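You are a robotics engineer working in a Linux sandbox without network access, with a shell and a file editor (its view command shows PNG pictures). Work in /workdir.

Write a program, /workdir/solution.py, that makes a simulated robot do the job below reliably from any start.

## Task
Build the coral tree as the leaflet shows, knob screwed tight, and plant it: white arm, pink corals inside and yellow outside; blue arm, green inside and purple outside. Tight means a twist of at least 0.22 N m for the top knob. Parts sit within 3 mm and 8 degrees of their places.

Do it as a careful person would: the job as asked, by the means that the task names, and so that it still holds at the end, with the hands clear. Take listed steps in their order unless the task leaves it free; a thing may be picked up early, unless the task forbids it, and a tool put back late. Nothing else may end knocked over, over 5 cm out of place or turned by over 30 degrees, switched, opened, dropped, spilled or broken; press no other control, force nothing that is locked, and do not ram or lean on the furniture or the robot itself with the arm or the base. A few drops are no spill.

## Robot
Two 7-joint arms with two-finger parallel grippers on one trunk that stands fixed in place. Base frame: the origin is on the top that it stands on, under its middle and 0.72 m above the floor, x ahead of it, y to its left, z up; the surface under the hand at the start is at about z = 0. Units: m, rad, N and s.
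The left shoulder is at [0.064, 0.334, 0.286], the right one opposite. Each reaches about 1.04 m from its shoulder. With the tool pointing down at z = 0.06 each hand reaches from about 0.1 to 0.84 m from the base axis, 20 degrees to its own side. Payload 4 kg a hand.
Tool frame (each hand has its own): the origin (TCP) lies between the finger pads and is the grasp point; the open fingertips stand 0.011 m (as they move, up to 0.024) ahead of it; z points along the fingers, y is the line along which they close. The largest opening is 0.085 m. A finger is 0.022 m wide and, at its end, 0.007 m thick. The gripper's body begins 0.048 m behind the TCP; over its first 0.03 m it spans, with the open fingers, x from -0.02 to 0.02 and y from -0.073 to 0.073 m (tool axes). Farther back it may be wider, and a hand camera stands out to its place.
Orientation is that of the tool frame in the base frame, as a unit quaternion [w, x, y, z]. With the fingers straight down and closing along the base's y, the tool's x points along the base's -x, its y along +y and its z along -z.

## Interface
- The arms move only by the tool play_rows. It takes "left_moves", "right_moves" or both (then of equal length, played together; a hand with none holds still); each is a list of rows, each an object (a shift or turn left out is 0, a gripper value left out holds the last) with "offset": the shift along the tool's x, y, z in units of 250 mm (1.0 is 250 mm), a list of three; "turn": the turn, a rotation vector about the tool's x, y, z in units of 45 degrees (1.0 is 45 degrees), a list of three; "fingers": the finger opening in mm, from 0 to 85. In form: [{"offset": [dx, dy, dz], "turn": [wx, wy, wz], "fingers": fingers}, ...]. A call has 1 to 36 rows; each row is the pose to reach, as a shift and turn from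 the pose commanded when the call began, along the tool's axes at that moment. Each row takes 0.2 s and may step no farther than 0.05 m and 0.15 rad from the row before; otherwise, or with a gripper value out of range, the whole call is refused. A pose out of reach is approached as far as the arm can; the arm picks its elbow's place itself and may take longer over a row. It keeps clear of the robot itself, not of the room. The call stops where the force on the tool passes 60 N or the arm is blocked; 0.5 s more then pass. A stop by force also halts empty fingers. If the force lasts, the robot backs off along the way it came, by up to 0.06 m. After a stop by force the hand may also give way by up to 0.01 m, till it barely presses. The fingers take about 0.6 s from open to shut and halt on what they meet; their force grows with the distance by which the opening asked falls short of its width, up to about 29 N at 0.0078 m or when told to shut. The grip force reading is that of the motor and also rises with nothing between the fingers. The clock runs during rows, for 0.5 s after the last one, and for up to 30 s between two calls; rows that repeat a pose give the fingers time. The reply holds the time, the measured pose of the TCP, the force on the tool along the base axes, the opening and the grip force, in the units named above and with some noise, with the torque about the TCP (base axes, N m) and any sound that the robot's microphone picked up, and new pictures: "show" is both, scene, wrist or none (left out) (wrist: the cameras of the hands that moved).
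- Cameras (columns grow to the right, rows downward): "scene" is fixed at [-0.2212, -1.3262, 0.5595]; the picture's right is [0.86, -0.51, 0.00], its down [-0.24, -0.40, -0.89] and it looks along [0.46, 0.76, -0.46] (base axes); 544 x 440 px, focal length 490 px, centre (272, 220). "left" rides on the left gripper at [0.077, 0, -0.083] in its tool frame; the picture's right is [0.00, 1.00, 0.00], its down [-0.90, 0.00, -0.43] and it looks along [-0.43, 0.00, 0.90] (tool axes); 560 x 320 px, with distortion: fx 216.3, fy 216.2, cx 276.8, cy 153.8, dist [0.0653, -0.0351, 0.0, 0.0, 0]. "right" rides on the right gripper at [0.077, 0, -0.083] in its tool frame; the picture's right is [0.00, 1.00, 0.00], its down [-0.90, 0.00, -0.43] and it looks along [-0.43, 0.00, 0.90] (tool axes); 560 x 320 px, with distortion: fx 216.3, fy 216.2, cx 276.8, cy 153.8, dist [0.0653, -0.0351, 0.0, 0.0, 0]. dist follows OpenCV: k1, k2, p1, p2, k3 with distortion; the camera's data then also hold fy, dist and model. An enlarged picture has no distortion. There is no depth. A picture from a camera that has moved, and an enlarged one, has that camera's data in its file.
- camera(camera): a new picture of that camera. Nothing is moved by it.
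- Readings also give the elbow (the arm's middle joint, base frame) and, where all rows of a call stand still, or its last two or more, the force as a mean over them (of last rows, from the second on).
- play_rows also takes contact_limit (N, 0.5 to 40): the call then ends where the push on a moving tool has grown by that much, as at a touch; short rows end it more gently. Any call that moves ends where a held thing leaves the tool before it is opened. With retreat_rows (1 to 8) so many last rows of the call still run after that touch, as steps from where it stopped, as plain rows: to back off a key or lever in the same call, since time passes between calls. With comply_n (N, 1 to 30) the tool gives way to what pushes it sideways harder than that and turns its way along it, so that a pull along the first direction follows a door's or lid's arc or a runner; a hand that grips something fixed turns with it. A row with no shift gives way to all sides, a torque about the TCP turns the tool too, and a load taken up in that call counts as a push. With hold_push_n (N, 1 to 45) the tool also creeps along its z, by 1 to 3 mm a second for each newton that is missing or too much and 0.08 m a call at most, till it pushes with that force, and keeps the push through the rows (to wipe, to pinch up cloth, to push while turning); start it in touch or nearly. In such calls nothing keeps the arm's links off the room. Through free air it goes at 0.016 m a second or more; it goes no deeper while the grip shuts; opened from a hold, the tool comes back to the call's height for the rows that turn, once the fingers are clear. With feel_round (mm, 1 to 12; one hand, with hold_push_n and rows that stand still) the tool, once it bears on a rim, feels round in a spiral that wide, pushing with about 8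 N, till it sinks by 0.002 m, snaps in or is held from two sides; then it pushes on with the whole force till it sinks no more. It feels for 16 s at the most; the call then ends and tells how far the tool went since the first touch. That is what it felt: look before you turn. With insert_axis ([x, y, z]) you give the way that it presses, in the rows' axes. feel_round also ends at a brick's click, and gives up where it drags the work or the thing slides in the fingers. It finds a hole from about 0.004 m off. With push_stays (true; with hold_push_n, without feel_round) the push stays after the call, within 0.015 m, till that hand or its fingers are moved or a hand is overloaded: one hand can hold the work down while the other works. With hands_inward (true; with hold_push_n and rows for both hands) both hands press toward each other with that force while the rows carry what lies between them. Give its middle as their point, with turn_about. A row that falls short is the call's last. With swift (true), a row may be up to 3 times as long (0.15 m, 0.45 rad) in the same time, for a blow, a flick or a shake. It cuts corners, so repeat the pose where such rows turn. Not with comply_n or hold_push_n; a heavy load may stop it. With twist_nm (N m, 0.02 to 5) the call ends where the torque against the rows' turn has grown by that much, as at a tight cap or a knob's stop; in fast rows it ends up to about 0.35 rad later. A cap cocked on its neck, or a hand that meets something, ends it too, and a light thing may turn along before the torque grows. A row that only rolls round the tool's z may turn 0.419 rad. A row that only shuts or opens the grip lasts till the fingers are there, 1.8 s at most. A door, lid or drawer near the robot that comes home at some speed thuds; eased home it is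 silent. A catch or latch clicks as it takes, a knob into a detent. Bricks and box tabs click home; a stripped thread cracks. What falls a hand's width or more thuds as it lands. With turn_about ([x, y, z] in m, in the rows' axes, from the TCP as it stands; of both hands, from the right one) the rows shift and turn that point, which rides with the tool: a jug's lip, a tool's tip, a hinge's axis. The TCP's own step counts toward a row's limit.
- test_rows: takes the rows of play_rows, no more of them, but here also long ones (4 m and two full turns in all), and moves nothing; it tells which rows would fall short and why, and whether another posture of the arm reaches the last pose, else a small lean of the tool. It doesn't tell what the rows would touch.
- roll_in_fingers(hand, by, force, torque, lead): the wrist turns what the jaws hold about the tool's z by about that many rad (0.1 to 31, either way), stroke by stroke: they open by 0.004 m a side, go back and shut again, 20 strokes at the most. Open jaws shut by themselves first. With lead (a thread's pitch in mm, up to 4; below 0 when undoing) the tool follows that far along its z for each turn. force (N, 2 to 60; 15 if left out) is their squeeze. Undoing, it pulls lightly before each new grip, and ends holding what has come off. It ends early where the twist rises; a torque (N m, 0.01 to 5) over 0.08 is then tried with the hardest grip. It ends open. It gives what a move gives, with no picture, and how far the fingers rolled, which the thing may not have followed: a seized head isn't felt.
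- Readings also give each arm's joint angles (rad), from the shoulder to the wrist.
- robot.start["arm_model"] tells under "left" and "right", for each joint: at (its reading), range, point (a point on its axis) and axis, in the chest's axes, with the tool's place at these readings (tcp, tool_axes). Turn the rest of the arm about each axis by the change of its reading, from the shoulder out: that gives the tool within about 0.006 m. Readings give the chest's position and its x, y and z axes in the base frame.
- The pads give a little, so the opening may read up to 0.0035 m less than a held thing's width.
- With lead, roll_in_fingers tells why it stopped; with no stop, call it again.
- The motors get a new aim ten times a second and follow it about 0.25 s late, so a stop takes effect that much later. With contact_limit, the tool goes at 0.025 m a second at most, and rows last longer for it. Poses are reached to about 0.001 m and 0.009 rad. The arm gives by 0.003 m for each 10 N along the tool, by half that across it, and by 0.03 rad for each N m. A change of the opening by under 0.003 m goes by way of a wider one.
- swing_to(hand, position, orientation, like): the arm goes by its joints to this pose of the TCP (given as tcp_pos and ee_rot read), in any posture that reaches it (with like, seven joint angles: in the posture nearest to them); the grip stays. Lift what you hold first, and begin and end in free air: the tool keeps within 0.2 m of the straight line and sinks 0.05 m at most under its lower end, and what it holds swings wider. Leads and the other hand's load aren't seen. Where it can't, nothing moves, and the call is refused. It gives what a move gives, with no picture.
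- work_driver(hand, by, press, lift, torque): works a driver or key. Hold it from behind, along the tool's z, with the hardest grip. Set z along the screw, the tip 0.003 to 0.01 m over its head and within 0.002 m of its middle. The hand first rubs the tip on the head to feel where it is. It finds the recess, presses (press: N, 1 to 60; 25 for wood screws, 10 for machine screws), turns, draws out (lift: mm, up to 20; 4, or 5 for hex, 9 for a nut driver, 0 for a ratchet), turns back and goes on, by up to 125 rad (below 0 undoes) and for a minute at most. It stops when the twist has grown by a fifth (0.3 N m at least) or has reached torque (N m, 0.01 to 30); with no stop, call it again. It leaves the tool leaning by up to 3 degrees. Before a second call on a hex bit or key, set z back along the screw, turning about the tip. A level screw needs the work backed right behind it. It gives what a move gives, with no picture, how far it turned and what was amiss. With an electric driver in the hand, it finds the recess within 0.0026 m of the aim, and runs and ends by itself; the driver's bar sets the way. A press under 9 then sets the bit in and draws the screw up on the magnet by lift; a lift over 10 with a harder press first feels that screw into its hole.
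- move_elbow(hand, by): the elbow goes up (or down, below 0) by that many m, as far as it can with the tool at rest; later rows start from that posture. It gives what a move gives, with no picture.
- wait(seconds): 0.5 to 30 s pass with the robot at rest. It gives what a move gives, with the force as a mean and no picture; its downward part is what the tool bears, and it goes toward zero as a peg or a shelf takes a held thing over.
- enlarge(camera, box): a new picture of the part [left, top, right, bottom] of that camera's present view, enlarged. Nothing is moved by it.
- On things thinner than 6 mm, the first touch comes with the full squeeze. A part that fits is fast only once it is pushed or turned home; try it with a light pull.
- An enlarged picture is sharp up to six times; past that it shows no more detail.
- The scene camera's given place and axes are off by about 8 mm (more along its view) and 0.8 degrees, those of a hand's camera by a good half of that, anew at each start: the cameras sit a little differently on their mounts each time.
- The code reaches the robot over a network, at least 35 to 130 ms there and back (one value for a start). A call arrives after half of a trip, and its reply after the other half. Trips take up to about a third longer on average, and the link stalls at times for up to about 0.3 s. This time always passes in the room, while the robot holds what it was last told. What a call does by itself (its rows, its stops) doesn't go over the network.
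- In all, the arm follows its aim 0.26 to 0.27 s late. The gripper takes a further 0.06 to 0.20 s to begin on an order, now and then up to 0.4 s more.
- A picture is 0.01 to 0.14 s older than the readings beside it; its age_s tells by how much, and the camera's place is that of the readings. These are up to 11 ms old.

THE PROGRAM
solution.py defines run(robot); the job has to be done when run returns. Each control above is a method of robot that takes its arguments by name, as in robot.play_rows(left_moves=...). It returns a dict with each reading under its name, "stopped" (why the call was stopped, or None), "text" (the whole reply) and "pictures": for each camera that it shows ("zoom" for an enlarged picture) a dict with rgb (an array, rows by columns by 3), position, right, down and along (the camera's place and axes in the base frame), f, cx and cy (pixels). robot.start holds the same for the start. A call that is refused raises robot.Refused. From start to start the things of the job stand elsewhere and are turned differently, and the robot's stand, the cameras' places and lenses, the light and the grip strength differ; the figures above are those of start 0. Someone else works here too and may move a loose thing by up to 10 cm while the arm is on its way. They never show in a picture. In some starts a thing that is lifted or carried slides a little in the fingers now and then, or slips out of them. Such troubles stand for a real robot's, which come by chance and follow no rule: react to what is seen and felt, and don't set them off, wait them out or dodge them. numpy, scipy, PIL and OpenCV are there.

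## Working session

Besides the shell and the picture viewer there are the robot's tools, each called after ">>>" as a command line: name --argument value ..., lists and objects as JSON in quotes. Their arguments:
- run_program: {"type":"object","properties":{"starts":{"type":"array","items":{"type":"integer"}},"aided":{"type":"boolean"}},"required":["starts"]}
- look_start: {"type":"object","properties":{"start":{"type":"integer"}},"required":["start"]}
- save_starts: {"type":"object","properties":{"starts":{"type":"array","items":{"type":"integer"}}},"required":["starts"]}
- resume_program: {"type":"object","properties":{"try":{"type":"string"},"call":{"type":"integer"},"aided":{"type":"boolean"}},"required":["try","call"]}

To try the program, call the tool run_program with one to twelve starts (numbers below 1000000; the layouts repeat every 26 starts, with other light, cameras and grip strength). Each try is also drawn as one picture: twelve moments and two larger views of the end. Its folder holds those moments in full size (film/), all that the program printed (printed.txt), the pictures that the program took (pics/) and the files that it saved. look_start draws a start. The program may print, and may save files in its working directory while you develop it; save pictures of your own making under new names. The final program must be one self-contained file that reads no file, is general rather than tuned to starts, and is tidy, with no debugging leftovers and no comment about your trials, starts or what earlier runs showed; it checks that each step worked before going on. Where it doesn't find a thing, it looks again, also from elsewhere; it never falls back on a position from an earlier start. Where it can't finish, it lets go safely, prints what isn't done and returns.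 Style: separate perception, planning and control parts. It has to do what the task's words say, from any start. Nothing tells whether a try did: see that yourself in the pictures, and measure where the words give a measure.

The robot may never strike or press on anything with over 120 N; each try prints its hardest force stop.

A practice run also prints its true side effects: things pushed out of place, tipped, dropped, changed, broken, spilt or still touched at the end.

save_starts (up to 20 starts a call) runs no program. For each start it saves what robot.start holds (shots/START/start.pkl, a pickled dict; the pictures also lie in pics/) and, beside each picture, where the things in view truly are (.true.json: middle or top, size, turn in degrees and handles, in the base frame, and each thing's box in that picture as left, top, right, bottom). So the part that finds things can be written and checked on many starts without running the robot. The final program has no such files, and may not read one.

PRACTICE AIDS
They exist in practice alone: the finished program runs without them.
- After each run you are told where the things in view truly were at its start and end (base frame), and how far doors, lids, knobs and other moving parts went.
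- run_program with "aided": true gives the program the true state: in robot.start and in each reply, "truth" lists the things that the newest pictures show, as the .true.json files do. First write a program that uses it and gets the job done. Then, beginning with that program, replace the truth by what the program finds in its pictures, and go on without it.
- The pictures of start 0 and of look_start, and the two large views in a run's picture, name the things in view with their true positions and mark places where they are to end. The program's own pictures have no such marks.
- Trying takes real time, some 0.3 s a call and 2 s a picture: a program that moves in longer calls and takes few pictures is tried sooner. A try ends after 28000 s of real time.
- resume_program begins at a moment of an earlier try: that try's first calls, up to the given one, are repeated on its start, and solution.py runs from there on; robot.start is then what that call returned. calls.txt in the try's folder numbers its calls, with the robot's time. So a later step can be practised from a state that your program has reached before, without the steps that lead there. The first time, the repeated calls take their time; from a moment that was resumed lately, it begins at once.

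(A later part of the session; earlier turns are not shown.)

```bash
cd /workdir && ls && wc -l src/* && pgrep -af python; cat tmp/o1.txt | tail -20; cat src/3_perception.py
```

```text
ba0.py
build.py
core.py
dev.py
dropc.py
dropx.py
e1.py
ed.py
ev.sh
fit.py
lg.sh
logx.py
mkres.py
mks2.py
mkscenes.py
mock.py
mont.py
ov.py
pics
rect.py
resx.py
rsurvey.py
runs
scenes
sh.py
shots
show.py
solution.py
src
st.py
start0
t1.py
t10.py
t11.py
t12.py
t13.py
t14.py
t15.py
t16.py
t17.py
t18.py
t19.py
t2.py
t20.py
t21.py
t22.py
t23.py
t24.py
t25.py
t26.py
t27.py
t28.py
t29.py
t3.py
t30.py
t31.py
t32.py
t33.py
t34.py
t35.py
t36.py
t37.py
t38.py
t39.py
t4.py
t40.py
t41.py
t42.py
t43.py
t44.py
t45.py
t46.py
t47.py
t48.py
t49.py
t5.py
t50.py
t51.py
t52.py
t6.py
t7.py
t8.py
t9.py
tmp
topview.py
xlib.py
   177 src/1_geometry.py
   235 src/2_kit.py
   461 src/3_perception.py
   322 src/4_scene.py
   509 src/5_planning.py
   203 src/6_control.py
   333 src/7_job.py
  2240 total
027_start109 right [-0.    0.27  0.35  0.63 -0.32  0.48] ['tray', 'ballast weight', 'long collar', 'white arm', 'blue arm', 'short collar', 'number tag', 'top knob'] [0.87 0.9 ]
027_start112 right [ 0.01 -0.   -0.01  0.   -0.01 -0.07] ['long collar'] [0.87 0.88]
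029_start221 left True [ 0.74 -0.33  1.58 -0.39 -1.44  1.51]
along 0.018 54 median [0.01 0.02 0.01 0.03 0.02 0.02] plainest [0.23 0.75 0.9 ] cpu 796
027_start112 right [ 0.01  0.01 -0.07  0.03 -0.01 -0.07] ['long collar'] [0.86 0.92]

# ======================================================================================
# Perception
# ======================================================================================

# For each cue: its weights on red, green and blue, and the relative step at a clear edge.
CUES = {
    "white": ((0.33, 0.34, 0.33), 0.22),
    "dark": ((-0.33, -0.34, -0.33), 0.45),
    "slate": ((-1, 0, 1), 0.14),
    "blue": ((-1, 0, 1), 0.5),
    "warm": ((1, 0, -1), 0.5),
    "yellow": ((0.5, 0.5, -1), 0.4),
    "orange": ((1, -0.7, -0.3), 0.5),
    "pink": ((0.8, -1, 0.2), 0.25),
    "green": ((-0.5, 1, -0.5), 0.25),
    "purple": ((0.4, -1, 0.6), 0.25),
}


class Camera:
    """What has been learnt of a hand's camera: its true seat on its mount, and its colour cast."""

    def __init__(self):
        self.error = np.zeros(6)
        self.gains = None
        self.is_calibrated = False


class View:
    """An undistorted picture of a hand's camera."""

    def __init__(self, picture, camera, tool, hand_solids):
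        self.camera, self.tool, self.hand_solids = camera, tool, hand_solids
        self.raw = picture["rgb"]
        self.given = camera_place(picture)
        self.focal, self.centre = picture["f"], np.array([picture["cx"], picture["cy"]]) - 0.5
        self.size = np.array(self.raw.shape[1::-1])
        self._images = {}
        self.refresh()

    def refresh(self):
        """Takes over the camera's newest calibration."""
        self.pose = self.given @ twist(self.camera.error)
        self.eye = self.pose[:3, 3]
        self.rgb = self.raw.astype(np.float32) * (1 if self.camera.gains is None else self.camera.gains)
        self._images.clear()

    def balance(self):
        """Sets the camera's gains so that the table in this wide view is grey."""
        self.camera.gains = self.table_colour().mean() / self.table_colour()
        self.refresh()

    def project(self, points, pose=None):
        pose = self.pose if pose is None else pose
        local = (points - pose[:3, 3]) @ pose[:3, :3]
        return self.centre + self.focal * local[..., :2] / np.maximum(local[..., 2:], 1e-3)

    def scale(self, point):
        """Pixels for each metre at that point."""
        return self.focal / max((point - self.eye) @ self.pose[:3, 2], 0.02)

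    def contains(self, pixels, border=3):
        return ((pixels >= border) & (pixels < self.size - 1 - border)).all(-1)

    def cue(self, name, blur=0.7):
        key = (name, round(blur, 1))
        if key not in self._images:
            self._images[key] = cv2.GaussianBlur(self.rgb @ np.float32(CUES[name][0]), (0, 0), key[1])
        return self._images[key]

    def steps(self, name, blur):
        """The cue's gradient, scaled so that a clear edge has a length of one."""
        key = (name, round(blur, 1), "steps")
        if key not in self._images:
            cue = self.cue(name, blur)
            gradient = np.dstack([cv2.Sobel(cue, -1, 1, 0), cv2.Sobel(cue, -1, 0, 1)]) / 8
            gain = 2.2 * np.hypot(blur, 1.0) / CUES[name][1] / (self.cue("white", blur) + 15)
            self._images[key] = (gradient * gain[..., None]).astype(np.float32)
        return self._images[key]

    def mask(self, solids):
        """The pixels that these solids cover."""
        mask = np.zeros(self.raw.shape[:2], np.uint8)
        for solid in solids:
            corners = solid.corners()
            if ((corners - self.eye) @ self.pose[:3, 2]).min() > 0.005:
                cv2.fillConvexPoly(mask, cv2.convexHull(self.project(corners).astype(np.int32)), 1)
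        return mask > 0

    def table_colour(self):
        """The commonest colour that is not dark, which is that of the table in a wide view."""
        if "table" not in self._images:
            pixels = self.rgb[~self.mask(self.hand_solids)][::7]
            light = pixels.mean(1)
            low, high = np.percentile(light, (40, 80))
            self._images["table"] = np.median(pixels[(light >= low) & (light <= high)], axis=0)
        return self._images["table"]

    def likeness(self, colour):
        """For each pixel, from 0 to 1, how well it goes with that colour."""
        def ramp(value, low, high):
            return np.clip((value - low) / (high - low), 0, 1)

        def over(a, b):
            return (a - b) / (a + b + 12)

        if colour in self._images:
            return self._images[colour]
        r, g, b = cv2.split(self.rgb)
        light = (r + g + b) / self.table_colour().sum()
        rules = {
            "white": lambda: ramp(light, 0.3, 1.3) * ramp(abs(over(r, b)), 0.3, 0.15),
            "dark": lambda: ramp(light, 0.52, 0.2),
            "slate": lambda: ramp(over(b, r), 0.04, 0.1) * ramp(over(b, r), 0.4, 0.3) * ramp(light, 0.2, 0.35),
            "blue": lambda: ramp(over(b, r), 0.25, 0.4) * ramp(over(g, r), 0.05, 0.15),
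            "yellow": lambda: ramp(over(g, b), 0.16, 0.3) * ramp(over(r, g), 0.3, 0.2) * ramp(over(r, g), -0.06, 0),
            "orange": lambda: ramp(over(r, g), 0.2, 0.35) * ramp(over(g, b), 0.0, 0.12),
            "pink": lambda: (ramp(over(r, g), 0.08, 0.16) * ramp(over(b, g), 0.0, 0.05)
                             * ramp(abs(over(r, b) - 0.19), 0.22, 0.16)),
            "green": lambda: ramp(over(g, r), 0.04, 0.1) * ramp(over(g, b), 0.04, 0.12),
            "purple": lambda: ramp(over(b, g), 0.18, 0.3) * ramp(over(r, g), 0.02, 0.08) * ramp(over(b, r), 0.05, 0.15),
        }
        return self._images.setdefault(colour, rules[colour]().astype(np.float32))


def camera_place(picture):
    axes = np.array([picture["right"], picture["down"], picture["along"]]).T
    return frame(picture["position"], Rotation.from_matrix(axes).as_matrix())


def sample(image, pixels):
    """The image's values at a two-dimensional array of pixel positions."""
    return cv2.remap(image, pixels.astype(np.float32), None, cv2.INTER_LINEAR, borderMode=cv2.BORDER_REPLICATE)


def outline(view, kind, pose, blockers, count=160):
    """Points on the kind's contours that the view would show, in the kind's frame.

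    Gives the points, their inward normals in the picture, their contours' numbers, and the share in sight.
    """
    eye = apply(inverse(pose), view.eye)
    loops = []
    for number, contour in enumerate(kind.contours):
        if contour.shows(eye, pose[2, :3]):
            pixels = view.project(apply(pose, contour.corners))
            order = cv2.convexHull(pixels.astype(np.float32), returnPoints=False)[:, 0]
            order = np.r_[order, order[0]]
            along = np.r_[0, np.cumsum(np.linalg.norm(np.diff(pixels[order], axis=0), axis=1) + 1e-9)]
            loops.append((number, contour.corners[order], pixels[order], along))
    density = count / max(sum(math.sqrt(loop[3][-1]) for loop in loops), 1)
    points, normals, numbers = [np.zeros((0, 3))], [np.zeros((0, 2))], [np.zeros(0, int)]
    for number, corners, pixels, along in loops:
        n = int(np.clip(along[-1] / np.clip(math.sqrt(along[-1]) / density, 1.5, 10), 8, 600))
        at = (np.arange(n) + 0.5) * along[-1] / n
        side = np.searchsorted(along, at) - 1
        length = np.diff(along)[side, None]
        points.append(corners[side] + (corners[side + 1] - corners[side]) * (at - along[side])[:, None] / length)
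        normals.append((pixels[side + 1] - pixels[side])[:, ::-1] * (-1, 1) / length)
        numbers.append(np.full(n, number))
    points, normals, numbers = map(np.concatenate, (points, normals, numbers))
    placed = apply(pose, points)
    seen = view.contains(view.project(placed))
    seen[seen] = ~hidden(view.eye, placed[seen], view.hand_solids + list(blockers), 0.0015)
    return points[seen], normals[seen], numbers[seen], seen.mean() if len(seen) else 0.0


@dataclass(eq=False)
class Edges:
    """Edges found in a view, each with the point of the kind's contours that it belongs to."""
    view: View
    points: np.ndarray
    normals: np.ndarray
    numbers: np.ndarray
    pixels: np.ndarray
    strength: np.ndarray
    trust: np.ndarray       # low where a dark thing meets its own shadow
    in_sight: float

    def misses(self, pose, camera_pose=None):
        """By how many pixels each point lies inside its edge."""
        return ((self.view.project(apply(pose, self.points), camera_pose) - self.pixels) * self.normals).sum(1)


def find_edges(view, kind, pose, blockers, reach):
    """Looks across each contour, `reach` to either side, for the step in the contour's cue."""
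    points, normals, numbers, in_sight = outline(view, kind, pose, blockers)
    pixels = view.project(apply(pose, points))
    if kind is SHORT_COLLAR:    # the walls of its hole are as light as its top, so no rim shows above them
        wall = ((view.project(apply(pose, points * (1, 1, 0) + kind.middle)) - pixels) * normals).sum(1)
        points, normals, numbers, pixels = (each[(numbers == 0) | (wall < 0)] for each in (points, normals, numbers, pixels))
    strength = np.zeros(len(points))
    span = max(2.0, reach * view.scale(apply(pose, kind.middle)))
    offsets = np.arange(-np.ceil(span) - 2.5, np.ceil(span) + 2.6, 0.5)
    for number in np.unique(numbers):
        cues, mine = kind.contours[number].cues.split(), numbers == number
        lines = pixels[mine, None] + normals[mine, None] * offsets[:, None]
        aside = normals[mine, None, ::-1] * (1.2, -1.2)
        profiles = np.array([sum(sample(view.cue(cue), lines + k * aside) for k in (-1, 0, 1)) / 3 / CUES[cue][1]
                             for cue in cues])
        light = sample(view.cue("white"), lines)[:, 5:-5]
        slope = profiles[..., 6:-2] - profiles[..., 2:-6]
        before, here, after = slope[..., :-2], slope[..., 1:-1], slope[..., 2:]
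        contrast = (profiles[..., 10:] - profiles[..., :-10]) / (light + 15)
        contrast = np.where((here >= before) & (here > after) & (here > 0), contrast, 0)
        best = np.argmax(contrast.max(0) * np.exp(-(offsets[5:-5] / span) ** 2), axis=1)
        each = np.arange(len(best))
        at = (contrast.argmax(0)[each, best], each, best)
        fine = 0.25 * (after[at] - before[at]) / np.maximum(2 * here[at] - before[at] - after[at], 1e-6)
        pixels[mine] += normals[mine] * (offsets[5:-5][best] + np.clip(fine, -0.25, 0.25))[:, None]
        strength[mine] = np.clip((contrast[at] - 0.2) / 0.6, 0, 1)
    at_foot = apply(pose, points)[:, 2] < min(kind.solids[0].moved(pose).low[2], PLATE_TOP) + 0.002
    return Edges(view, points, normals, numbers, pixels, strength,
                 strength * np.where(at_foot & (kind.colour == "dark"), 0.05, 1), in_sight)


@dataclass(eq=False)
class Sighting:
    pose: np.ndarray
    quality: float          # the share of the contours in sight that lies on edges
    edges: list

    @property
    def in_sight(self):
        return max(e.in_sight for e in self.edges)


SLIDING, PLANAR, ROCKING = (0.02, 0.02, 0, 0, 0, 0), (0.02, 0.02, 0, 0, 0, 0.5), (0.02, 0.02, 0, 0, 0.1, 0.5)
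TURNING, RISING = (0, 0, 0, 0, 0, 0.05), (0.001, 0.001, 0.02, 0, 0, 0.05)


def refine(views, kind, pose, blockers=(), plane=None, freedom=PLANAR, reaches=(0.003, 0.0015, 0.001)):
    """Fits the kind's contours to the edges near them.

    `freedom` tells how far the thing may shift along and turn about the axes of `plane`, by default the table's.
    """
    plane = frame(apply(pose, kind.middle)) if plane is None else plane
    moves = np.diag(freedom)[np.nonzero(freedom)]
    local = inverse(plane) @ pose
    amounts = np.zeros(len(moves))
    scales = [view.scale(plane[:3, 3]) for view in views]
    tolerances = [max(0.7, 0.0003 * scale) for scale in scales]
    for reach in reaches:
        edges = [find_edges(view, kind, pose, blockers, reach) for view in views]
        trust = np.concatenate([e.trust for e in edges])

        def misses(values):
            moved = plane @ twist(values @ moves) @ local
            return np.concatenate([e.misses(moved) / t for e, t in zip(edges, tolerances)])

        for softness in (reach / 0.0007, 1.5, 1.0):
            now = misses(amounts)
            slopes = np.array([(misses(amounts + d) - now) / 1e-3 for d in np.eye(len(moves)) * 1e-3])
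            weighted = slopes * trust / (1 + (now / softness) ** 2)
            amounts -= np.linalg.solve(weighted @ slopes.T + 10 * np.eye(len(moves)), weighted @ now + 10 * amounts)
        pose = plane @ twist(amounts @ moves) @ local
    strength = np.concatenate([e.strength for e in edges])
    quality = np.mean(strength * np.exp(-(misses(amounts) / 2) ** 2)) if len(strength) >= 12 else 0.0
    return Sighting(pose, float(quality), edges)


def search(view, kind, pose, spread, turns, blockers=(), plane=None):
    """The pose that suits the view best among shifts of up to `spread` in the plane and those turns in it."""
    plane = frame(apply(pose, kind.middle)) if plane is None else plane
    scale = view.scale(plane[:3, 3])
    step = max(spread / 8, 0.001, 1.2 / scale)
    line = np.arange(-np.ceil(spread / step), np.ceil(spread / step) + 1) * step
    shifts = np.array(list(itertools.product(line, line))) @ plane[:3, :2].T
    best = (-np.inf, pose)
    for by in turns:
        turned = plane @ turn(Z * by) @ inverse(plane) @ pose
        points, normals, numbers, _ = outline(view, kind, turned, blockers, 80)
        total = np.zeros(len(shifts))
        for number in np.unique(numbers):
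            mine = numbers == number
            pixels = view.project(apply(turned, points[mine]) + shifts[:, None])
            steps = np.array([sample(view.steps(cue, max(0.7, 0.45 * step * scale)), pixels)
                              for cue in kind.contours[number].cues.split()])
            across = (steps * normals[mine]).sum(-1)
            along = abs(steps[..., 0] * normals[mine, 1] - steps[..., 1] * normals[mine, 0])
            total += (np.tanh(np.maximum(across - 0.5 * along, 0).max(0) * 0.8) * view.contains(pixels)).sum(1)
        score = total / (len(points) + 5) - 0.02 * np.linalg.norm(shifts, axis=1) / spread
        if score.max() > best[0]:
            best = (score.max(), frame(shifts[score.argmax()]) @ turned)
    return best[1]


def turns_within(kind, limit):
    """Turns of up to `limit` to either side, close enough to each other for a search."""
    n = int(np.ceil(limit / min(0.003 / kind.radius, 0.12)))
    return sorted(np.linspace(-limit, limit, 2 * n + 1), key=abs)


def locate(view, kind, pose, blockers=(), spread=0.010, swivel=0.1, plane=None):
    """Finds a thing that is near that pose."""
    rough = search(view, kind, pose, spread, turns_within(kind, swivel), blockers, plane)
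    return refine([view], kind, rough, blockers, plane)


def locate_roughly(view, kind, pose, blockers, spread):
    """Like locate, for a camera that is not calibrated yet: the thing may seem nearer or farther than it is."""
    sight = apply(pose, kind.middle) - view.eye
    nearer = [frame(by * sight / np.linalg.norm(sight)) @ pose for by in np.linspace(-0.024, 0.024, 7)]
    return max((locate(view, kind, each, blockers, spread, 0.03) for each in nearer), key=lambda s: s.quality)


def between_pads(kind, in_hand):
    """A pose in the tool frame as the shut pads leave it: centred between them and square to them."""
    closing = in_hand[1, :3]
    across = closing * (1, 1, 0) if kind.is_round else np.round(closing)
    across = in_hand[:3, :3] @ across / np.linalg.norm(across)
    squared = turn(np.cross(across, Y)) @ in_hand
    return shift(y=-apply(squared, kind.middle)[1]) @ squared


def locate_held(view, kind, in_hand):
    """Finds a held thing, which may have slid along the pads."""
    pads = view.tool @ frame(0.014 * Z, np.transpose([Z, X, Y]))
    return locate(view, close_up(kind), view.tool @ in_hand, spread=0.008, swivel=0.3, plane=pads)


def colour_share(view, kind, pose, blockers=()):
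    """How well the pixels just within the kind's outline go with its colour."""
    points, normals, numbers, _ = outline(view, kind, pose, blockers)
    own = np.array([c.cues.startswith(kind.colour) and not c.is_hole for c in kind.contours])[numbers]
    if not own.any():
        return 0.0
    pixels = view.project(apply(pose, points[own])) + normals[own] * 0.0023 * view.scale(apply(pose, kind.middle))
    return float(sample(view.likeness(kind.colour), pixels[None]).mean())


def by_colour(seen, kind, blockers):
    """The sighting, rated down if its colour is not that of the kind."""
    share = np.mean([colour_share(edges.view, kind, seen.pose, blockers) for edges in seen.edges])
    return replace(seen, quality=seen.quality * min(1.0, share / 0.55))


def table_map(view, image, height, cell, blockers=()):
    """The image as seen from straight above, for things of that height: (map, where it is valid, cell places)."""
    xs = np.arange(-0.12, 0.66, cell)
    ys = view.eye[1] + np.arange(-0.66, 0.66, cell)
    places = np.dstack(np.meshgrid(xs, ys) + (np.full((len(ys), len(xs)), height),))
    pixels = view.project(places)
    valid = view.contains(pixels) & (sample(view.mask(view.hand_solids + list(blockers)).astype(np.float32), pixels) == 0)
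    left, top, width, rows = cv2.boundingRect(valid.astype(np.uint8))
    part = np.s_[top:top + max(rows, 1), left:left + max(width, 1)]
    return sample(image, pixels[part]), valid[part], places[part]


def stencil(kind, pose, cell):
    """A filter that answers to the kind's colour within its outline from above, and not around it or in its holes."""
    half = int((kind.radius + 0.012) / cell)
    body, holes = np.zeros((2, 2 * half + 1, 2 * half + 1), np.uint8)
    for contour in kind.contours:
        if contour.is_hole or contour.cues.startswith(kind.colour):
            corners = (apply(pose, contour.corners) - apply(pose, kind.middle))[:, :2] / cell + half
            cv2.fillConvexPoly(holes if contour.is_hole else body,
                               cv2.convexHull(np.round(corners * 16).astype(np.int32)), 1, shift=4)
    holes = cv2.erode(holes, np.ones((2, 2), np.uint8)) * (kind.colour != "dark")
    around = cv2.dilate(body, np.ones((2 * int(0.008 / cell) + 1,) * 2, np.uint8)) - body
    face = body * (1 - holes)
    hole_weight = 0.6 if holes.sum() > 4 else 0.0
    return (face / face.sum() - hole_weight * holes / max(holes.sum(), 1)
            - (1 - hole_weight) * around / around.sum()).astype(np.float32)


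def detect(view, kind, blockers, rest, most=5):
    """Sightings of the kind anywhere in the view, in the pose `rest` shifted and turned on the level."""
    cell = 0.002 if kind.radius < 0.05 else 0.004
    middle = apply(rest, kind.middle)
    height = kind.solids[0].moved(rest).high[2] if kind.contours[0].facing is not None else middle[2]
    likeness, valid, places = table_map(view, view.likeness(kind.colour), height, cell, blockers)
    if valid.sum() < 100:
        return []
    likeness = np.where(valid, likeness, np.median(likeness[valid]))
    period = 2 * np.pi / (kind.fits or 24) if rest[2, 2] > 0.99 else 2 * np.pi
    yaws = np.linspace(0, period, int(np.ceil(period / min(0.012 / kind.radius, 0.27))), endpoint=False)
    answers = np.array([cv2.filter2D(likeness, -1, stencil(kind, turn(Z * yaw) @ rest, cell),
                                     borderType=cv2.BORDER_REPLICATE) for yaw in yaws])
    best = answers.max(0) * (valid | (kind.radius > 0.05))      # the middle of a large thing may be hidden
    sightings = []
    for _ in range(most):
        at = np.unravel_index(best.argmax(), best.shape)
        if best[at] < 0.15:
            break
        best[np.linalg.norm(places - places[at], axis=2) < max(0.02, kind.size[1] / 2)] = 0
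        pose = on_table(*places[at][:2], yaws[answers[:, at[0], at[1]].argmax()]) @ shift(*-middle[:2]) @ rest
        swivel = period / 2 if kind.radius < 0.05 and kind.fits else period / len(yaws)
        seen = by_colour(locate(view, kind, pose, blockers, 0.004 + 2 * cell, swivel), kind, blockers)
        seen.quality *= min(1.0, seen.in_sight / 0.7)
        sightings.append(seen)
    return sightings


def apart(sightings, kind):
    """The sightings from the best on, without those that are at the place of a better one."""
    kept = []
    for seen in sorted(sightings, key=lambda s: -s.quality):
        if all(distance(seen.pose @ frame(kind.middle), other.pose @ frame(kind.middle)) > 0.015 for other in kept):
            kept.append(seen)
    return kept


def detect_parts(views, kind, blockers, rest):
    """Like detect, but each sighting is fitted and rated in all views that show it."""
    for seen in apart([seen for view in views for seen in detect(view, kind, blockers, rest) if seen.quality > 0.35], kind):
        showing = [view for view in views if outline(view, kind, seen.pose, blockers)[3] > 0.8 * seen.in_sight]
        seen = by_colour(refine(showing or [seen.edges[0].view], kind, seen.pose, blockers), kind, blockers)
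        yield replace(seen, quality=seen.quality * min(1.0, seen.in_sight / 0.7))


def crowns(view, kind, blockers, height, cell=0.0015):
    """The middles of the patches, taken to be at that height, that have the colour and size of this coral's crown."""
    likeness, valid, places = table_map(view, view.likeness(kind.colour), height, cell, blockers)
    mask = cv2.morphologyEx(np.uint8(likeness > 0.4), cv2.MORPH_CLOSE, np.ones((3, 3)))
    _, labels, boxes, _ = cv2.connectedComponentsWithStats(mask * valid)
    return [places[labels == k].mean(0) for k, (_, _, *sides, area) in enumerate(boxes)
            if k and area * cell ** 2 > 0.00015 and 0.012 < min(sides) * cell and max(sides) * cell < 0.055]


def detect_corals(views, kind, blockers, level):
    """Sightings of the coral on a face of that height. It lies on its side if disc and peg show beside the crown."""
    def lying(view, crown, tilt):
        on_rim = frame(crown * (1, 1, 0) + Z * (level + 0.014)) @ shift(x=0.005 - kind.extras[0].pose[2, 3])
        own = turn(Y * tilt) @ shift(z=-0.007)
        pose = search(view, kind, on_rim @ own, 0.008, np.arange(0, 360, 10) * DEGREE, blockers, frame(crown))
        return refine(views, kind, pose, blockers, pose @ inverse(own), ROCKING)

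    for view in views:
        for crown in crowns(view, kind, blockers, level + 0.02):
            seen = max((lying(view, crown, tilt * DEGREE) for tilt in (62, 76, 90, 104, 118)), key=lambda s: s.quality)
            upright = Sighting(frame(crown * (1, 1, 0) + Z * (level + kind.peg)), 0.7, seen.edges)
            yield replace(seen, quality=seen.quality + 0.3) if seen.quality > 0.52 else upright


def fit_camera(camera, groups, starts, are_known):
    """Finds the camera's seat on its mount. Each group holds one thing's sightings; gives the things' poses.

    `starts` holds their poses so far, which are known well if another camera has measured them.
    """
    expected = np.r_[0.004, 0.004, 0.008, 0.008, 0.008, 0.008,
                     np.tile((2e-5, 2e-5, 2e-4, 0.0003) if are_known else (1, 1, 1, 0.0003), len(groups))]

    def poses_of(values):
        return [pose @ on_table(*own[:3]) for pose, own in zip(starts, values[6:].reshape(-1, 4))]

    def misses(values):
        seat, rows = twist(values[:6]), []
        for group, pose, swell in zip(groups, poses_of(values), values[9::4]):
            for sighting in group:
                edges = sighting.edges[0]
                off = edges.misses(pose, edges.view.given @ seat) / edges.view.scale(pose[:3, 3]) + swell
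                rows.append(off[edges.trust > 0.6])
        return np.concatenate(rows)

    guess = np.r_[camera.error, np.zeros(4 * len(groups))]
    best = least_squares(lambda values: np.r_[misses(values) / 0.0004, values / expected], guess,
                         loss="soft_l1", x_scale=1e-3, max_nfev=40).x
    camera.error = best[:6]
    return poses_of(best)
```

```bash
cd /workdir && cat src/4_scene.py; cat t51.py; cat t52.py
```

```text
def find_leaflet(views, stand):
    """The middle of the leaflet's foot. It leans back behind the stand, where the views agree on its print."""
    across, up = np.meshgrid(np.arange(-0.36, 0.36, 0.003), np.arange(0.01, 0.14, 0.003))
    face = np.dstack([up * math.cos(LEAFLET_SLOPE), across, up * math.sin(LEAFLET_SLOPE)])
    prints = [(view.cue("white", 1.5) - view.cue("white", 6)) * ~view.mask(view.hand_solids) for view in views]
    window = np.ones(round(LEAFLET_WIDTH / 0.003))
    best = (-math.inf, None)
    for x, yaw in itertools.product(np.arange(0.07, 0.34, 0.005), np.arange(-12, 13, 2) * DEGREE):
        foot = on_table(stand[0, 3] + x, stand[1, 3], yaw)
        pixels = [view.project(apply(foot, face)) for view in views]
        patches = np.array([sample(image, at) * view.contains(at) for view, image, at in zip(views, prints, pixels)])
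        agreement = (patches.sum(0) ** 2 - (patches ** 2).sum(0)).sum(0)
        score = np.convolve(agreement, window, "same")
        if score.max() > best[0]:
            best = (score.max(), foot @ shift(y=across[0, score > 0.98 * score.max()].mean() if score.max() > 0 else 0))
    return best[1]


def leaning_wall(foot, width):
    """A thick wall that rises from the y axis of this frame and leans back toward its x, like a leaflet."""
    run = UNKNOWN_HEIGHT / math.tan(LEAFLET_SLOPE)
    face = block((0, 0.15), (-width / 2, width / 2), (0, UNKNOWN_HEIGHT / math.sin(LEAFLET_SLOPE)))
    back = block((run, 1.0), (-width / 2, width / 2), (0, UNKNOWN_HEIGHT))
    return [face.moved(foot @ turn(Y * (np.pi / 2 - LEAFLET_SLOPE))), back.moved(foot)]


LANDMARKS = (STAND, BLUE_ARM, WHITE_ARM, TAG, KNOB, TRAY)
UNKNOWN_HEIGHT = 0.3        # what stands on parts of the table that have not been looked at may be this tall
SURROUNDINGS = [block((-1, 1), (-2, 2), (-0.1, 0)), block((0.72, 1), (-2, 2), (0, 1.5))]    # table, and beyond it


@dataclass(eq=False)
class Thing:
    kind: Kind
    pose: np.ndarray
    base: "Thing" = None        # what it sits on, if not on the table
    state: str = "loose"        # or "held", "lost" or "fitted"

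    @property
    def stands(self):
        """Whether it rests at a known place."""
        return self.state in ("loose", "fitted") and (self.base is None or self.base.stands)

    @property
    def is_toppled(self):
        return bool(self.pose[2, 2] < 0.7)

    @property
    def root(self):
        """The lowest thing of the stack that it belongs to."""
        return self.base.root if self.base else self

    @property
    def solids(self):
        return [solid.moved(self.pose) for solid in self.kind.solids]

    @property
    def middle(self):
        return apply(self.pose, self.kind.middle)

    def lies_under(self, point):
        body = self.solids[0]
        return body.low[2] < point[2] and body.gap(np.r_[point[:2], body.high[2]]) < 0.001

    def lose(self):
        self.state, self.base = "lost", None


class Scene:
    """What is known of the things on the table."""

    def __init__(self, fixtures):
        self.things = []
        self.fixtures = fixtures
        self.leaflet = []
        self.span = ()          # the stretch of y in which the table is known to hold nothing but the kit
        self.unknown = [block((-0.3, 1), (-2, 2), (0, UNKNOWN_HEIGHT))]

    def all(self, kind, state=None):
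        return [thing for thing in self.things if thing.kind is kind and state in (None, thing.state)]

    def missing(self):
        return [kind for kind in dict.fromkeys(KIT) if len(self.all(kind)) < KIT.count(kind)]

    def lost(self):
        return [thing for thing in self.things if thing.state == "lost"]

    def standing(self, without=()):
        return [thing for thing in self.things if thing.stands and thing not in without]

    def lying_about(self, without=()):
        """The parts that lie on the table by themselves."""
        return [thing for thing in self.standing(without) if thing.base is None and thing.kind not in (STAND, TRAY)]

    def obstacles(self, without=()):
        solids = SURROUNDINGS + TRUNK + self.leaflet + self.unknown
        for thing in self.standing(without):
            solids += [solid.grown(0.002) for solid in thing.solids] if thing in self.lying_about() else thing.solids
        return solids

    def blockers(self, thing=None, level=0.0):
        """What may hide the thing, or anything that rests at that level, from a camera."""
        floor = (thing.solids[0].low[2] if thing else level) + 0.003
        others = [other for other in self.things if other is not thing and (other.stands or other.state == "held")]
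        solids = self.fixtures + self.leaflet + [solid for other in others for solid in other.solids]
        return [solid for solid in solids if solid.high[2] > floor]

    def move(self, thing, pose):
        """Notes a thing's new pose; what sits on it goes along."""
        change = pose @ inverse(thing.pose)
        thing.pose = pose
        for other in self.things:
            if other.base is thing:
                self.move(other, change @ other.pose)

    @contextmanager
    def supposing(self, poses):
        """For the time being, takes these things to be at those poses."""
        before = {thing: thing.pose for thing in poses}
        for thing in poses:
            thing.pose = poses[thing]
        yield
        for thing in poses:
            thing.pose = before[thing]

    def sight(self, views, thing, spread=0.012, swivel=0.15):
        """The best fit of the thing at or near its noted pose, rated by edges and colour."""
        kind, blockers = thing.kind, self.blockers(thing)
        freedom = PLANAR if kind.fits or thing.is_toppled else SLIDING
        rough = search(views[0], kind, thing.pose, spread, turns_within(kind, swivel * bool(kind.fits)), blockers)
        there, near = (by_colour(refine(views, kind, pose, blockers, None, freedom), kind, blockers)
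                       for pose in (thing.pose, rough))
        return near if near.quality > there.quality + 0.1 else there

    def sight_above(self, views, kind, seat, most):
        """The best fit of the kind in that seat, or straight above it by so much at the most."""
        blockers = self.blockers(level=seat[2, 3])
        fits = [refine(views, close_up(kind), shift(z=height) @ seat, blockers, None, RISING) for height in np.arange(0, most, 0.005)]
        return max((by_colour(seen, close_up(kind), blockers) for seen in fits), key=lambda s: s.quality)

    def update(self, views, thing):
        """Corrects the thing's pose if it shows clearly. Gives whether it shows at all."""
        seen = self.sight(views, thing)
        if seen.quality > 0.6:
            self.move(thing, seen.pose)
        return seen.quality > 0.42 and distance(seen.pose, thing.pose) < 0.003

    def follow(self, view, thing):
        """Leans the thing's pose toward what a glimpse of it shows. Gives False if the two disagree."""
        seen = self.sight([view], thing, 0.008, 0.0)
        agrees = seen.quality > 0.4 and distance(seen.pose, thing.pose) < 0.0025
        if agrees and seen.quality > 0.78:
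            self.move(thing, thing.pose @ twist(0.4 * step_between(thing.pose, seen.pose)))
        return agrees or seen.in_sight < 0.3

    def update_by_hole(self, view, base, place):
        """Shifts the base to where the view shows its hole for a peg. Gives False if the hole is not there."""
        seen = locate(view, peg_hole(base.kind.colour), base.pose @ place, self.blockers(base), 0.01, 0.0)
        if seen.quality > 0.75 and seen.in_sight > 0.6:
            self.move(base.root, frame((seen.pose - base.pose @ place)[:3, 3]) @ base.root.pose)
        return seen.quality > 0.6 or seen.in_sight < 0.6

    def is_at_hand(self, view, thing):
        """Whether the thing lies between the open fingers, as far as the view can tell."""
        seen = locate(view, close_up(thing.kind), thing.pose, self.blockers(thing), 0.003, 0.0)
        return seen.quality > 0.3 or seen.in_sight < 0.25

    def lacks(self, views, coral):
        """Whether the coral's place is in sight and its colour does not show there."""
        shares, weights = crown_shares(views, [coral.pose], self.blockers(coral))
        return weights[0] > 0.01 and shares[0, CORALS.index(coral.kind)] < 0.05

    def review(self, views):
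        """Updates the things that views from above ought to show plainly, and notes those that are gone."""
        for thing in self.standing():
            blockers, least = self.blockers(thing), 0.3 if thing.kind is STAND else 0.5
            plain = [view for view in views if (view.eye - thing.middle)[2] > 0.85 * np.linalg.norm(view.eye - thing.middle)
                     and outline(view, thing.kind, thing.pose, blockers)[3] > least]
            if not (plain and thing.stands):
                continue
            if thing.kind.peg:
                if not thing.base or self.lacks(plain, thing):
                    thing.lose()
            elif thing.base and thing.kind in ARMS:
                self.move(thing, refine(plain, thing.kind, thing.pose, blockers, None, TURNING, (0.007, 0.003, 0.0015)).pose)
            elif not thing.base and not self.update(plain, thing):
                thing.lose()

    def level_at(self, point):
        """The height of the face that a thing with its middle at this point would rest on, or be sunk in."""
        return max([0.0] + [thing.solids[0].high[2] for thing in self.standing()
                            if thing.kind.size[0] > 0.04 and thing.lies_under(point)])

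    def seats(self, kind):
        """The empty seats that a thing of this kind can drop into, each as (base, place, whether it belongs there)."""
        seats = [(base, step.seat, step.kind is kind) for step in STEPS for base in self.all(step.base)
                 if step.kind is kind or kind.peg and step.kind.peg]
        seats += [(tray, hole, False) for tray in self.all(TRAY) for hole in TRAY_HOLES if kind.peg]
        return [(base, place, belongs) for base, place, belongs in seats
                if base.stands and all(distance(base.pose @ place, thing.pose) > 0.004 for thing in self.standing())]

    def candidates(self, views, kind, is_anywhere=False):
        """Sightings of the kind where nothing else is known to be, best first: upright on the table, or anywhere."""
        found = []
        supports = [thing for thing in self.standing() if is_anywhere and thing.kind.size[0] > 0.05]
        for level in {0.0} | {round(thing.solids[0].high[2], 3) for thing in supports}:
            blockers = self.blockers(level=level)
            for rest in rests(kind)[:1 + is_anywhere]:
                for seen in (detect_corals(views, kind, blockers, level) if kind.peg else
                             detect_parts(views, kind, blockers, shift(z=level) @ rest)):
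                    if abs(self.level_at(apply(seen.pose, kind.middle)) - level) < 0.002:
                        found.append(replace(seen, quality=seen.quality * self.plausibility(views, kind, seen.pose)))
        return apart(found, kind)

    def plainest(self, views, kind):
        """The best sighting of the kind in any single view of a camera that is not calibrated yet, or None."""
        def rated(view, seen):
            best = locate_roughly(view, kind, seen.pose, self.blockers(), 0.01)
            return replace(seen, quality=by_colour(best, kind, self.blockers()).quality * min(1.0, best.in_sight / 0.7))

        sightings = [rated(view, seen) for view in views for seen in detect(view, kind, self.blockers(), np.eye(4))]
        return max(sightings, key=lambda s: s.quality, default=None)

    def plausibility(self, views, kind, pose):
        """A factor on the quality of a sighting. The tray is told from other dark boxes by its corals."""
        factor = 1.0 if abs(pose[2, 3]) < 0.001 else 0.85
        if any(thing.kind.colour == kind.colour and thing.lies_under(apply(pose, kind.middle)) for thing in self.standing()):
            factor *= 0.7
        if kind is TRAY:
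            planted = sum(len(self.all(coral, "fitted")) for coral in CORALS)
            factor *= 0.5 + min(0.9, 2 * np.sort(coral_shares(views, pose).max(1))[min(planted, 7):].mean())
        if kind not in LANDMARKS and any(solid.gap(pose[:3, 3]) < 0.01 for solid in self.unknown):
            factor *= 0.7
        return factor

    def settle(self, thing, pose):
        """Notes that a lost thing has been found at this pose."""
        alike = [pose @ turn(Z * by) for by in np.linspace(0, 2 * np.pi, thing.kind.fits or 1, endpoint=False)]
        self.move(thing, min(alike, key=lambda each: angle(each, thing.pose)))
        for base, place, belongs in self.seats(thing.kind):
            off = (base.pose @ place - pose)[:3, 3]
            if pose[2, 2] > 0.99 and math.hypot(*off[:2]) < 0.008 and abs(off[2]) < 0.002 + thing.kind.peg:
                thing.pose, thing.base = base.pose @ place, base
                thing.state = "fitted" if belongs and thing.kind is not KNOB else "loose"
                return
        thing.state = "loose"
        self.fence()

    def discover(self, views, kinds):
        """Adds the things of these kinds that are still missing and show clearly in the views."""
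        for kind in kinds:
            for seen in self.candidates(views, kind) if kind in self.missing() else ():
                if seen.quality > 0.56 and kind in self.missing() and all(
                        distance(seen.pose, twin.pose) > 0.9 * kind.size[1] for twin in self.all(kind)):
                    self.things.append(Thing(kind, seen.pose))

    def read_tray(self, views):
        """Notes which coral stands in which hole of the tray."""
        tray = self.all(TRAY)[0]
        _, kinds = linear_sum_assignment(np.tile(coral_shares(views, tray.pose), 2), maximize=True)
        self.things = [thing for thing in self.things if thing.kind not in CORALS]
        self.things += [Thing(CORALS[k % 4], tray.pose @ hole, tray) for k, hole in zip(kinds, TRAY_HOLES)]

    def calibrate(self, views, is_first=True):
        """Calibrates the camera that took these views on the well-marked things that several of them show.

        The first camera also measures these things; the second one is fitted to that.
        """
        for finder, spread in ((locate_roughly, 0.03), (locate, 0.008), (locate, 0.004)):
            groups = {}
            for thing in self.standing():
                if thing.kind in LANDMARKS:
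                    blockers = self.blockers(thing)
                    group = [finder(view, thing.kind, thing.pose, blockers, spread) for view in views
                             if outline(view, thing.kind, thing.pose, blockers)[3] > 0.5]
                    groups[thing] = [seen for seen in group if seen.quality > 0.5]
            groups = {thing: group for thing, group in groups.items() if len(group) > 1}
            if not groups:
                return False
            poses = fit_camera(views[0].camera, list(groups.values()), [thing.pose for thing in groups], not is_first)
            for thing, pose in zip(groups, poses) if is_first else ():
                self.move(thing, pose)
            for view in views:
                view.refresh()
        return True

    def note_leaflet(self, views):
        """Walls in the leaflet, and all that lies farther back than its top edge."""
        foot = find_leaflet(views, self.all(STAND)[0].pose)
        behind = block((foot[0, 3] + 0.18, 2), (-2, 2), (0, UNKNOWN_HEIGHT + 0.03))
        self.leaflet = leaning_wall(foot, LEAFLET_WIDTH + 0.04) + [behind]

    def free_holes(self, tray, coral):
        others = self.standing([tray, coral])
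        return [hole for hole in TRAY_HOLES if all(distance(tray.pose @ hole, other.pose) > 0.03 for other in others)]

    def fence(self):
        """Takes the table between the outermost things of the kit as known, and walls in the rest."""
        ys = [y for thing in self.standing() for solid in thing.solids for y in (solid.low[1], solid.high[1])]
        ys += self.span
        self.span = (min(ys), max(ys))
        self.unknown = (leaning_wall(on_table(0.3, min(ys) - 0.04, -np.pi / 2), 1.2)
                        + leaning_wall(on_table(0.3, max(ys) + 0.04, np.pi / 2), 1.2))


def crown_shares(views, poses, blockers=()):
    """For corals at these poses: how much of each coral's colour shows at their crowns, and how well they are seen."""
    points = np.array([apply(pose, ball((0, 0, 0.022), 0.008)) for pose in poses])
    total, weights = np.zeros((len(points), len(CORALS))), np.full(len(points), 1e-6)
    for view in views:
        pixels, sights = view.project(points), view.eye - points.mean(1)
        weight = (sights[:, 2] / np.linalg.norm(sights, axis=1)) ** 6 * view.contains(pixels).all(1)
        weight *= ~hidden(view.eye, points.mean(1), view.hand_solids + list(blockers), 0.003)
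        total += np.transpose([sample(view.likeness(kind.colour), pixels).mean(1) * weight for kind in CORALS])
        weights += weight
    return total / weights[:, None], weights


def coral_shares(views, tray):
    """For each hole of a tray at that pose, how much of each coral's colour shows above it."""
    return crown_shares(views, tray @ TRAY_HOLES)[0]
"""replay surveys with an injected mount error: t51.py ALONG_MM RUNPATTERNS"""
from dev import *
dz=float(sys.argv[1])/1e3; rng=np.random.default_rng(int(abs(dz)*1e3)+(dz>0))
class Done(Exception): pass
def stop(*a,**k): raise Done
Arm.move=lambda *a,**k:None; Lookout.hunt=Lookout.review=stop
def spoil(G,job,i,true,want):
    v=view_of(G,job,i,False); v.given=v.given@twist(true)@inverse(twist(want)); v.refresh(); return v
bad=0; Q=[]; RES=[]; t0=time.time()
pl=Scene.plainest
def plainest(s,*a):
    r=pl(s,*a); Q.append(r.quality if r else 0); return r
Scene.plainest=plainest
for run in RUNS(*sys.argv[2:]):
    G,job=load(run); L=G['pics']
    if not L or 'find_stand' not in L[0]['tag']: continue
    last=max(i for i,p in enumerate(L) if p['tag'].endswith('survey/look_at'))
    true=[p['error'] for p in L if p['hand']=='right'][-1]
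    if run=='030_start232': true=np.array([-1.42,-1.64,11.58,2.84,7.58,-2.4])/1e3
    want=np.r_[rng.normal(size=2)*.004,dz,rng.normal(size=3)*.009]
    V=[spoil(G,job,i,true,want) for i in range(last-5,last+1)]
    Lookout.look_at=lambda *a,**k: V.pop(0) if V else stop()
    with suppress(Done): job.lookout.survey()
    e=(job.arms[0].camera.error-want)*1e3; miss=[k.name for k in job.scene.missing() if not k.peg]
    RES.append(e)
    if abs(e[2])>1.5 or abs(e).max()>6 or miss: print(run,'right',e,miss,np.array(Q[-2:]),flush=True)
    I=[i for i,p in enumerate(L) if p['hand']=='left' and p['tag'].endswith('calibrate/look_at')]
    if I and run!='030_start232':
        G,job=load(run); true=[p['error'] for p in L if p['hand']=='left'][-1]; scene_at(G,job,I[0]); cam=job.arms[1].camera; cam.error=np.zeros(6)
        ok=job.scene.calibrate([spoil(G,job,i,true,want) for i in I[1:]],False); e=(cam.error-want)*1e3; RES.append(e)
        if abs(e[2])>1.5 or abs(e).max()>6 or not ok: print(run,'left',ok,e,flush=True)
print('along',dz,len(RES),'median',np.median(np.abs(RES),0),'plainest',np.percentile(Q,(0,10,50)),'cpu %.0f'%(time.time()-t0))
import core,sys,math
fc=core.fit_camera
def f(cam,groups,starts,known):
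    r=fc(cam,groups,starts,known)
    print(known,[[(s.edges[0].view.number,round(s.quality,2)) for s in g] for g in groups][:3],len(groups),cam.error*1e3,(starts[0][:2,3]*1e3).round(),(r[0][:2,3]*1e3).round())
    return r
core.fit_camera=f
ONLY=sys.argv.pop(1)
exec(open('t51.py').read().replace("    V=[spoil","    if run!=ONLY: continue\n    print(want*1e3)\n    V=[spoil"))
```

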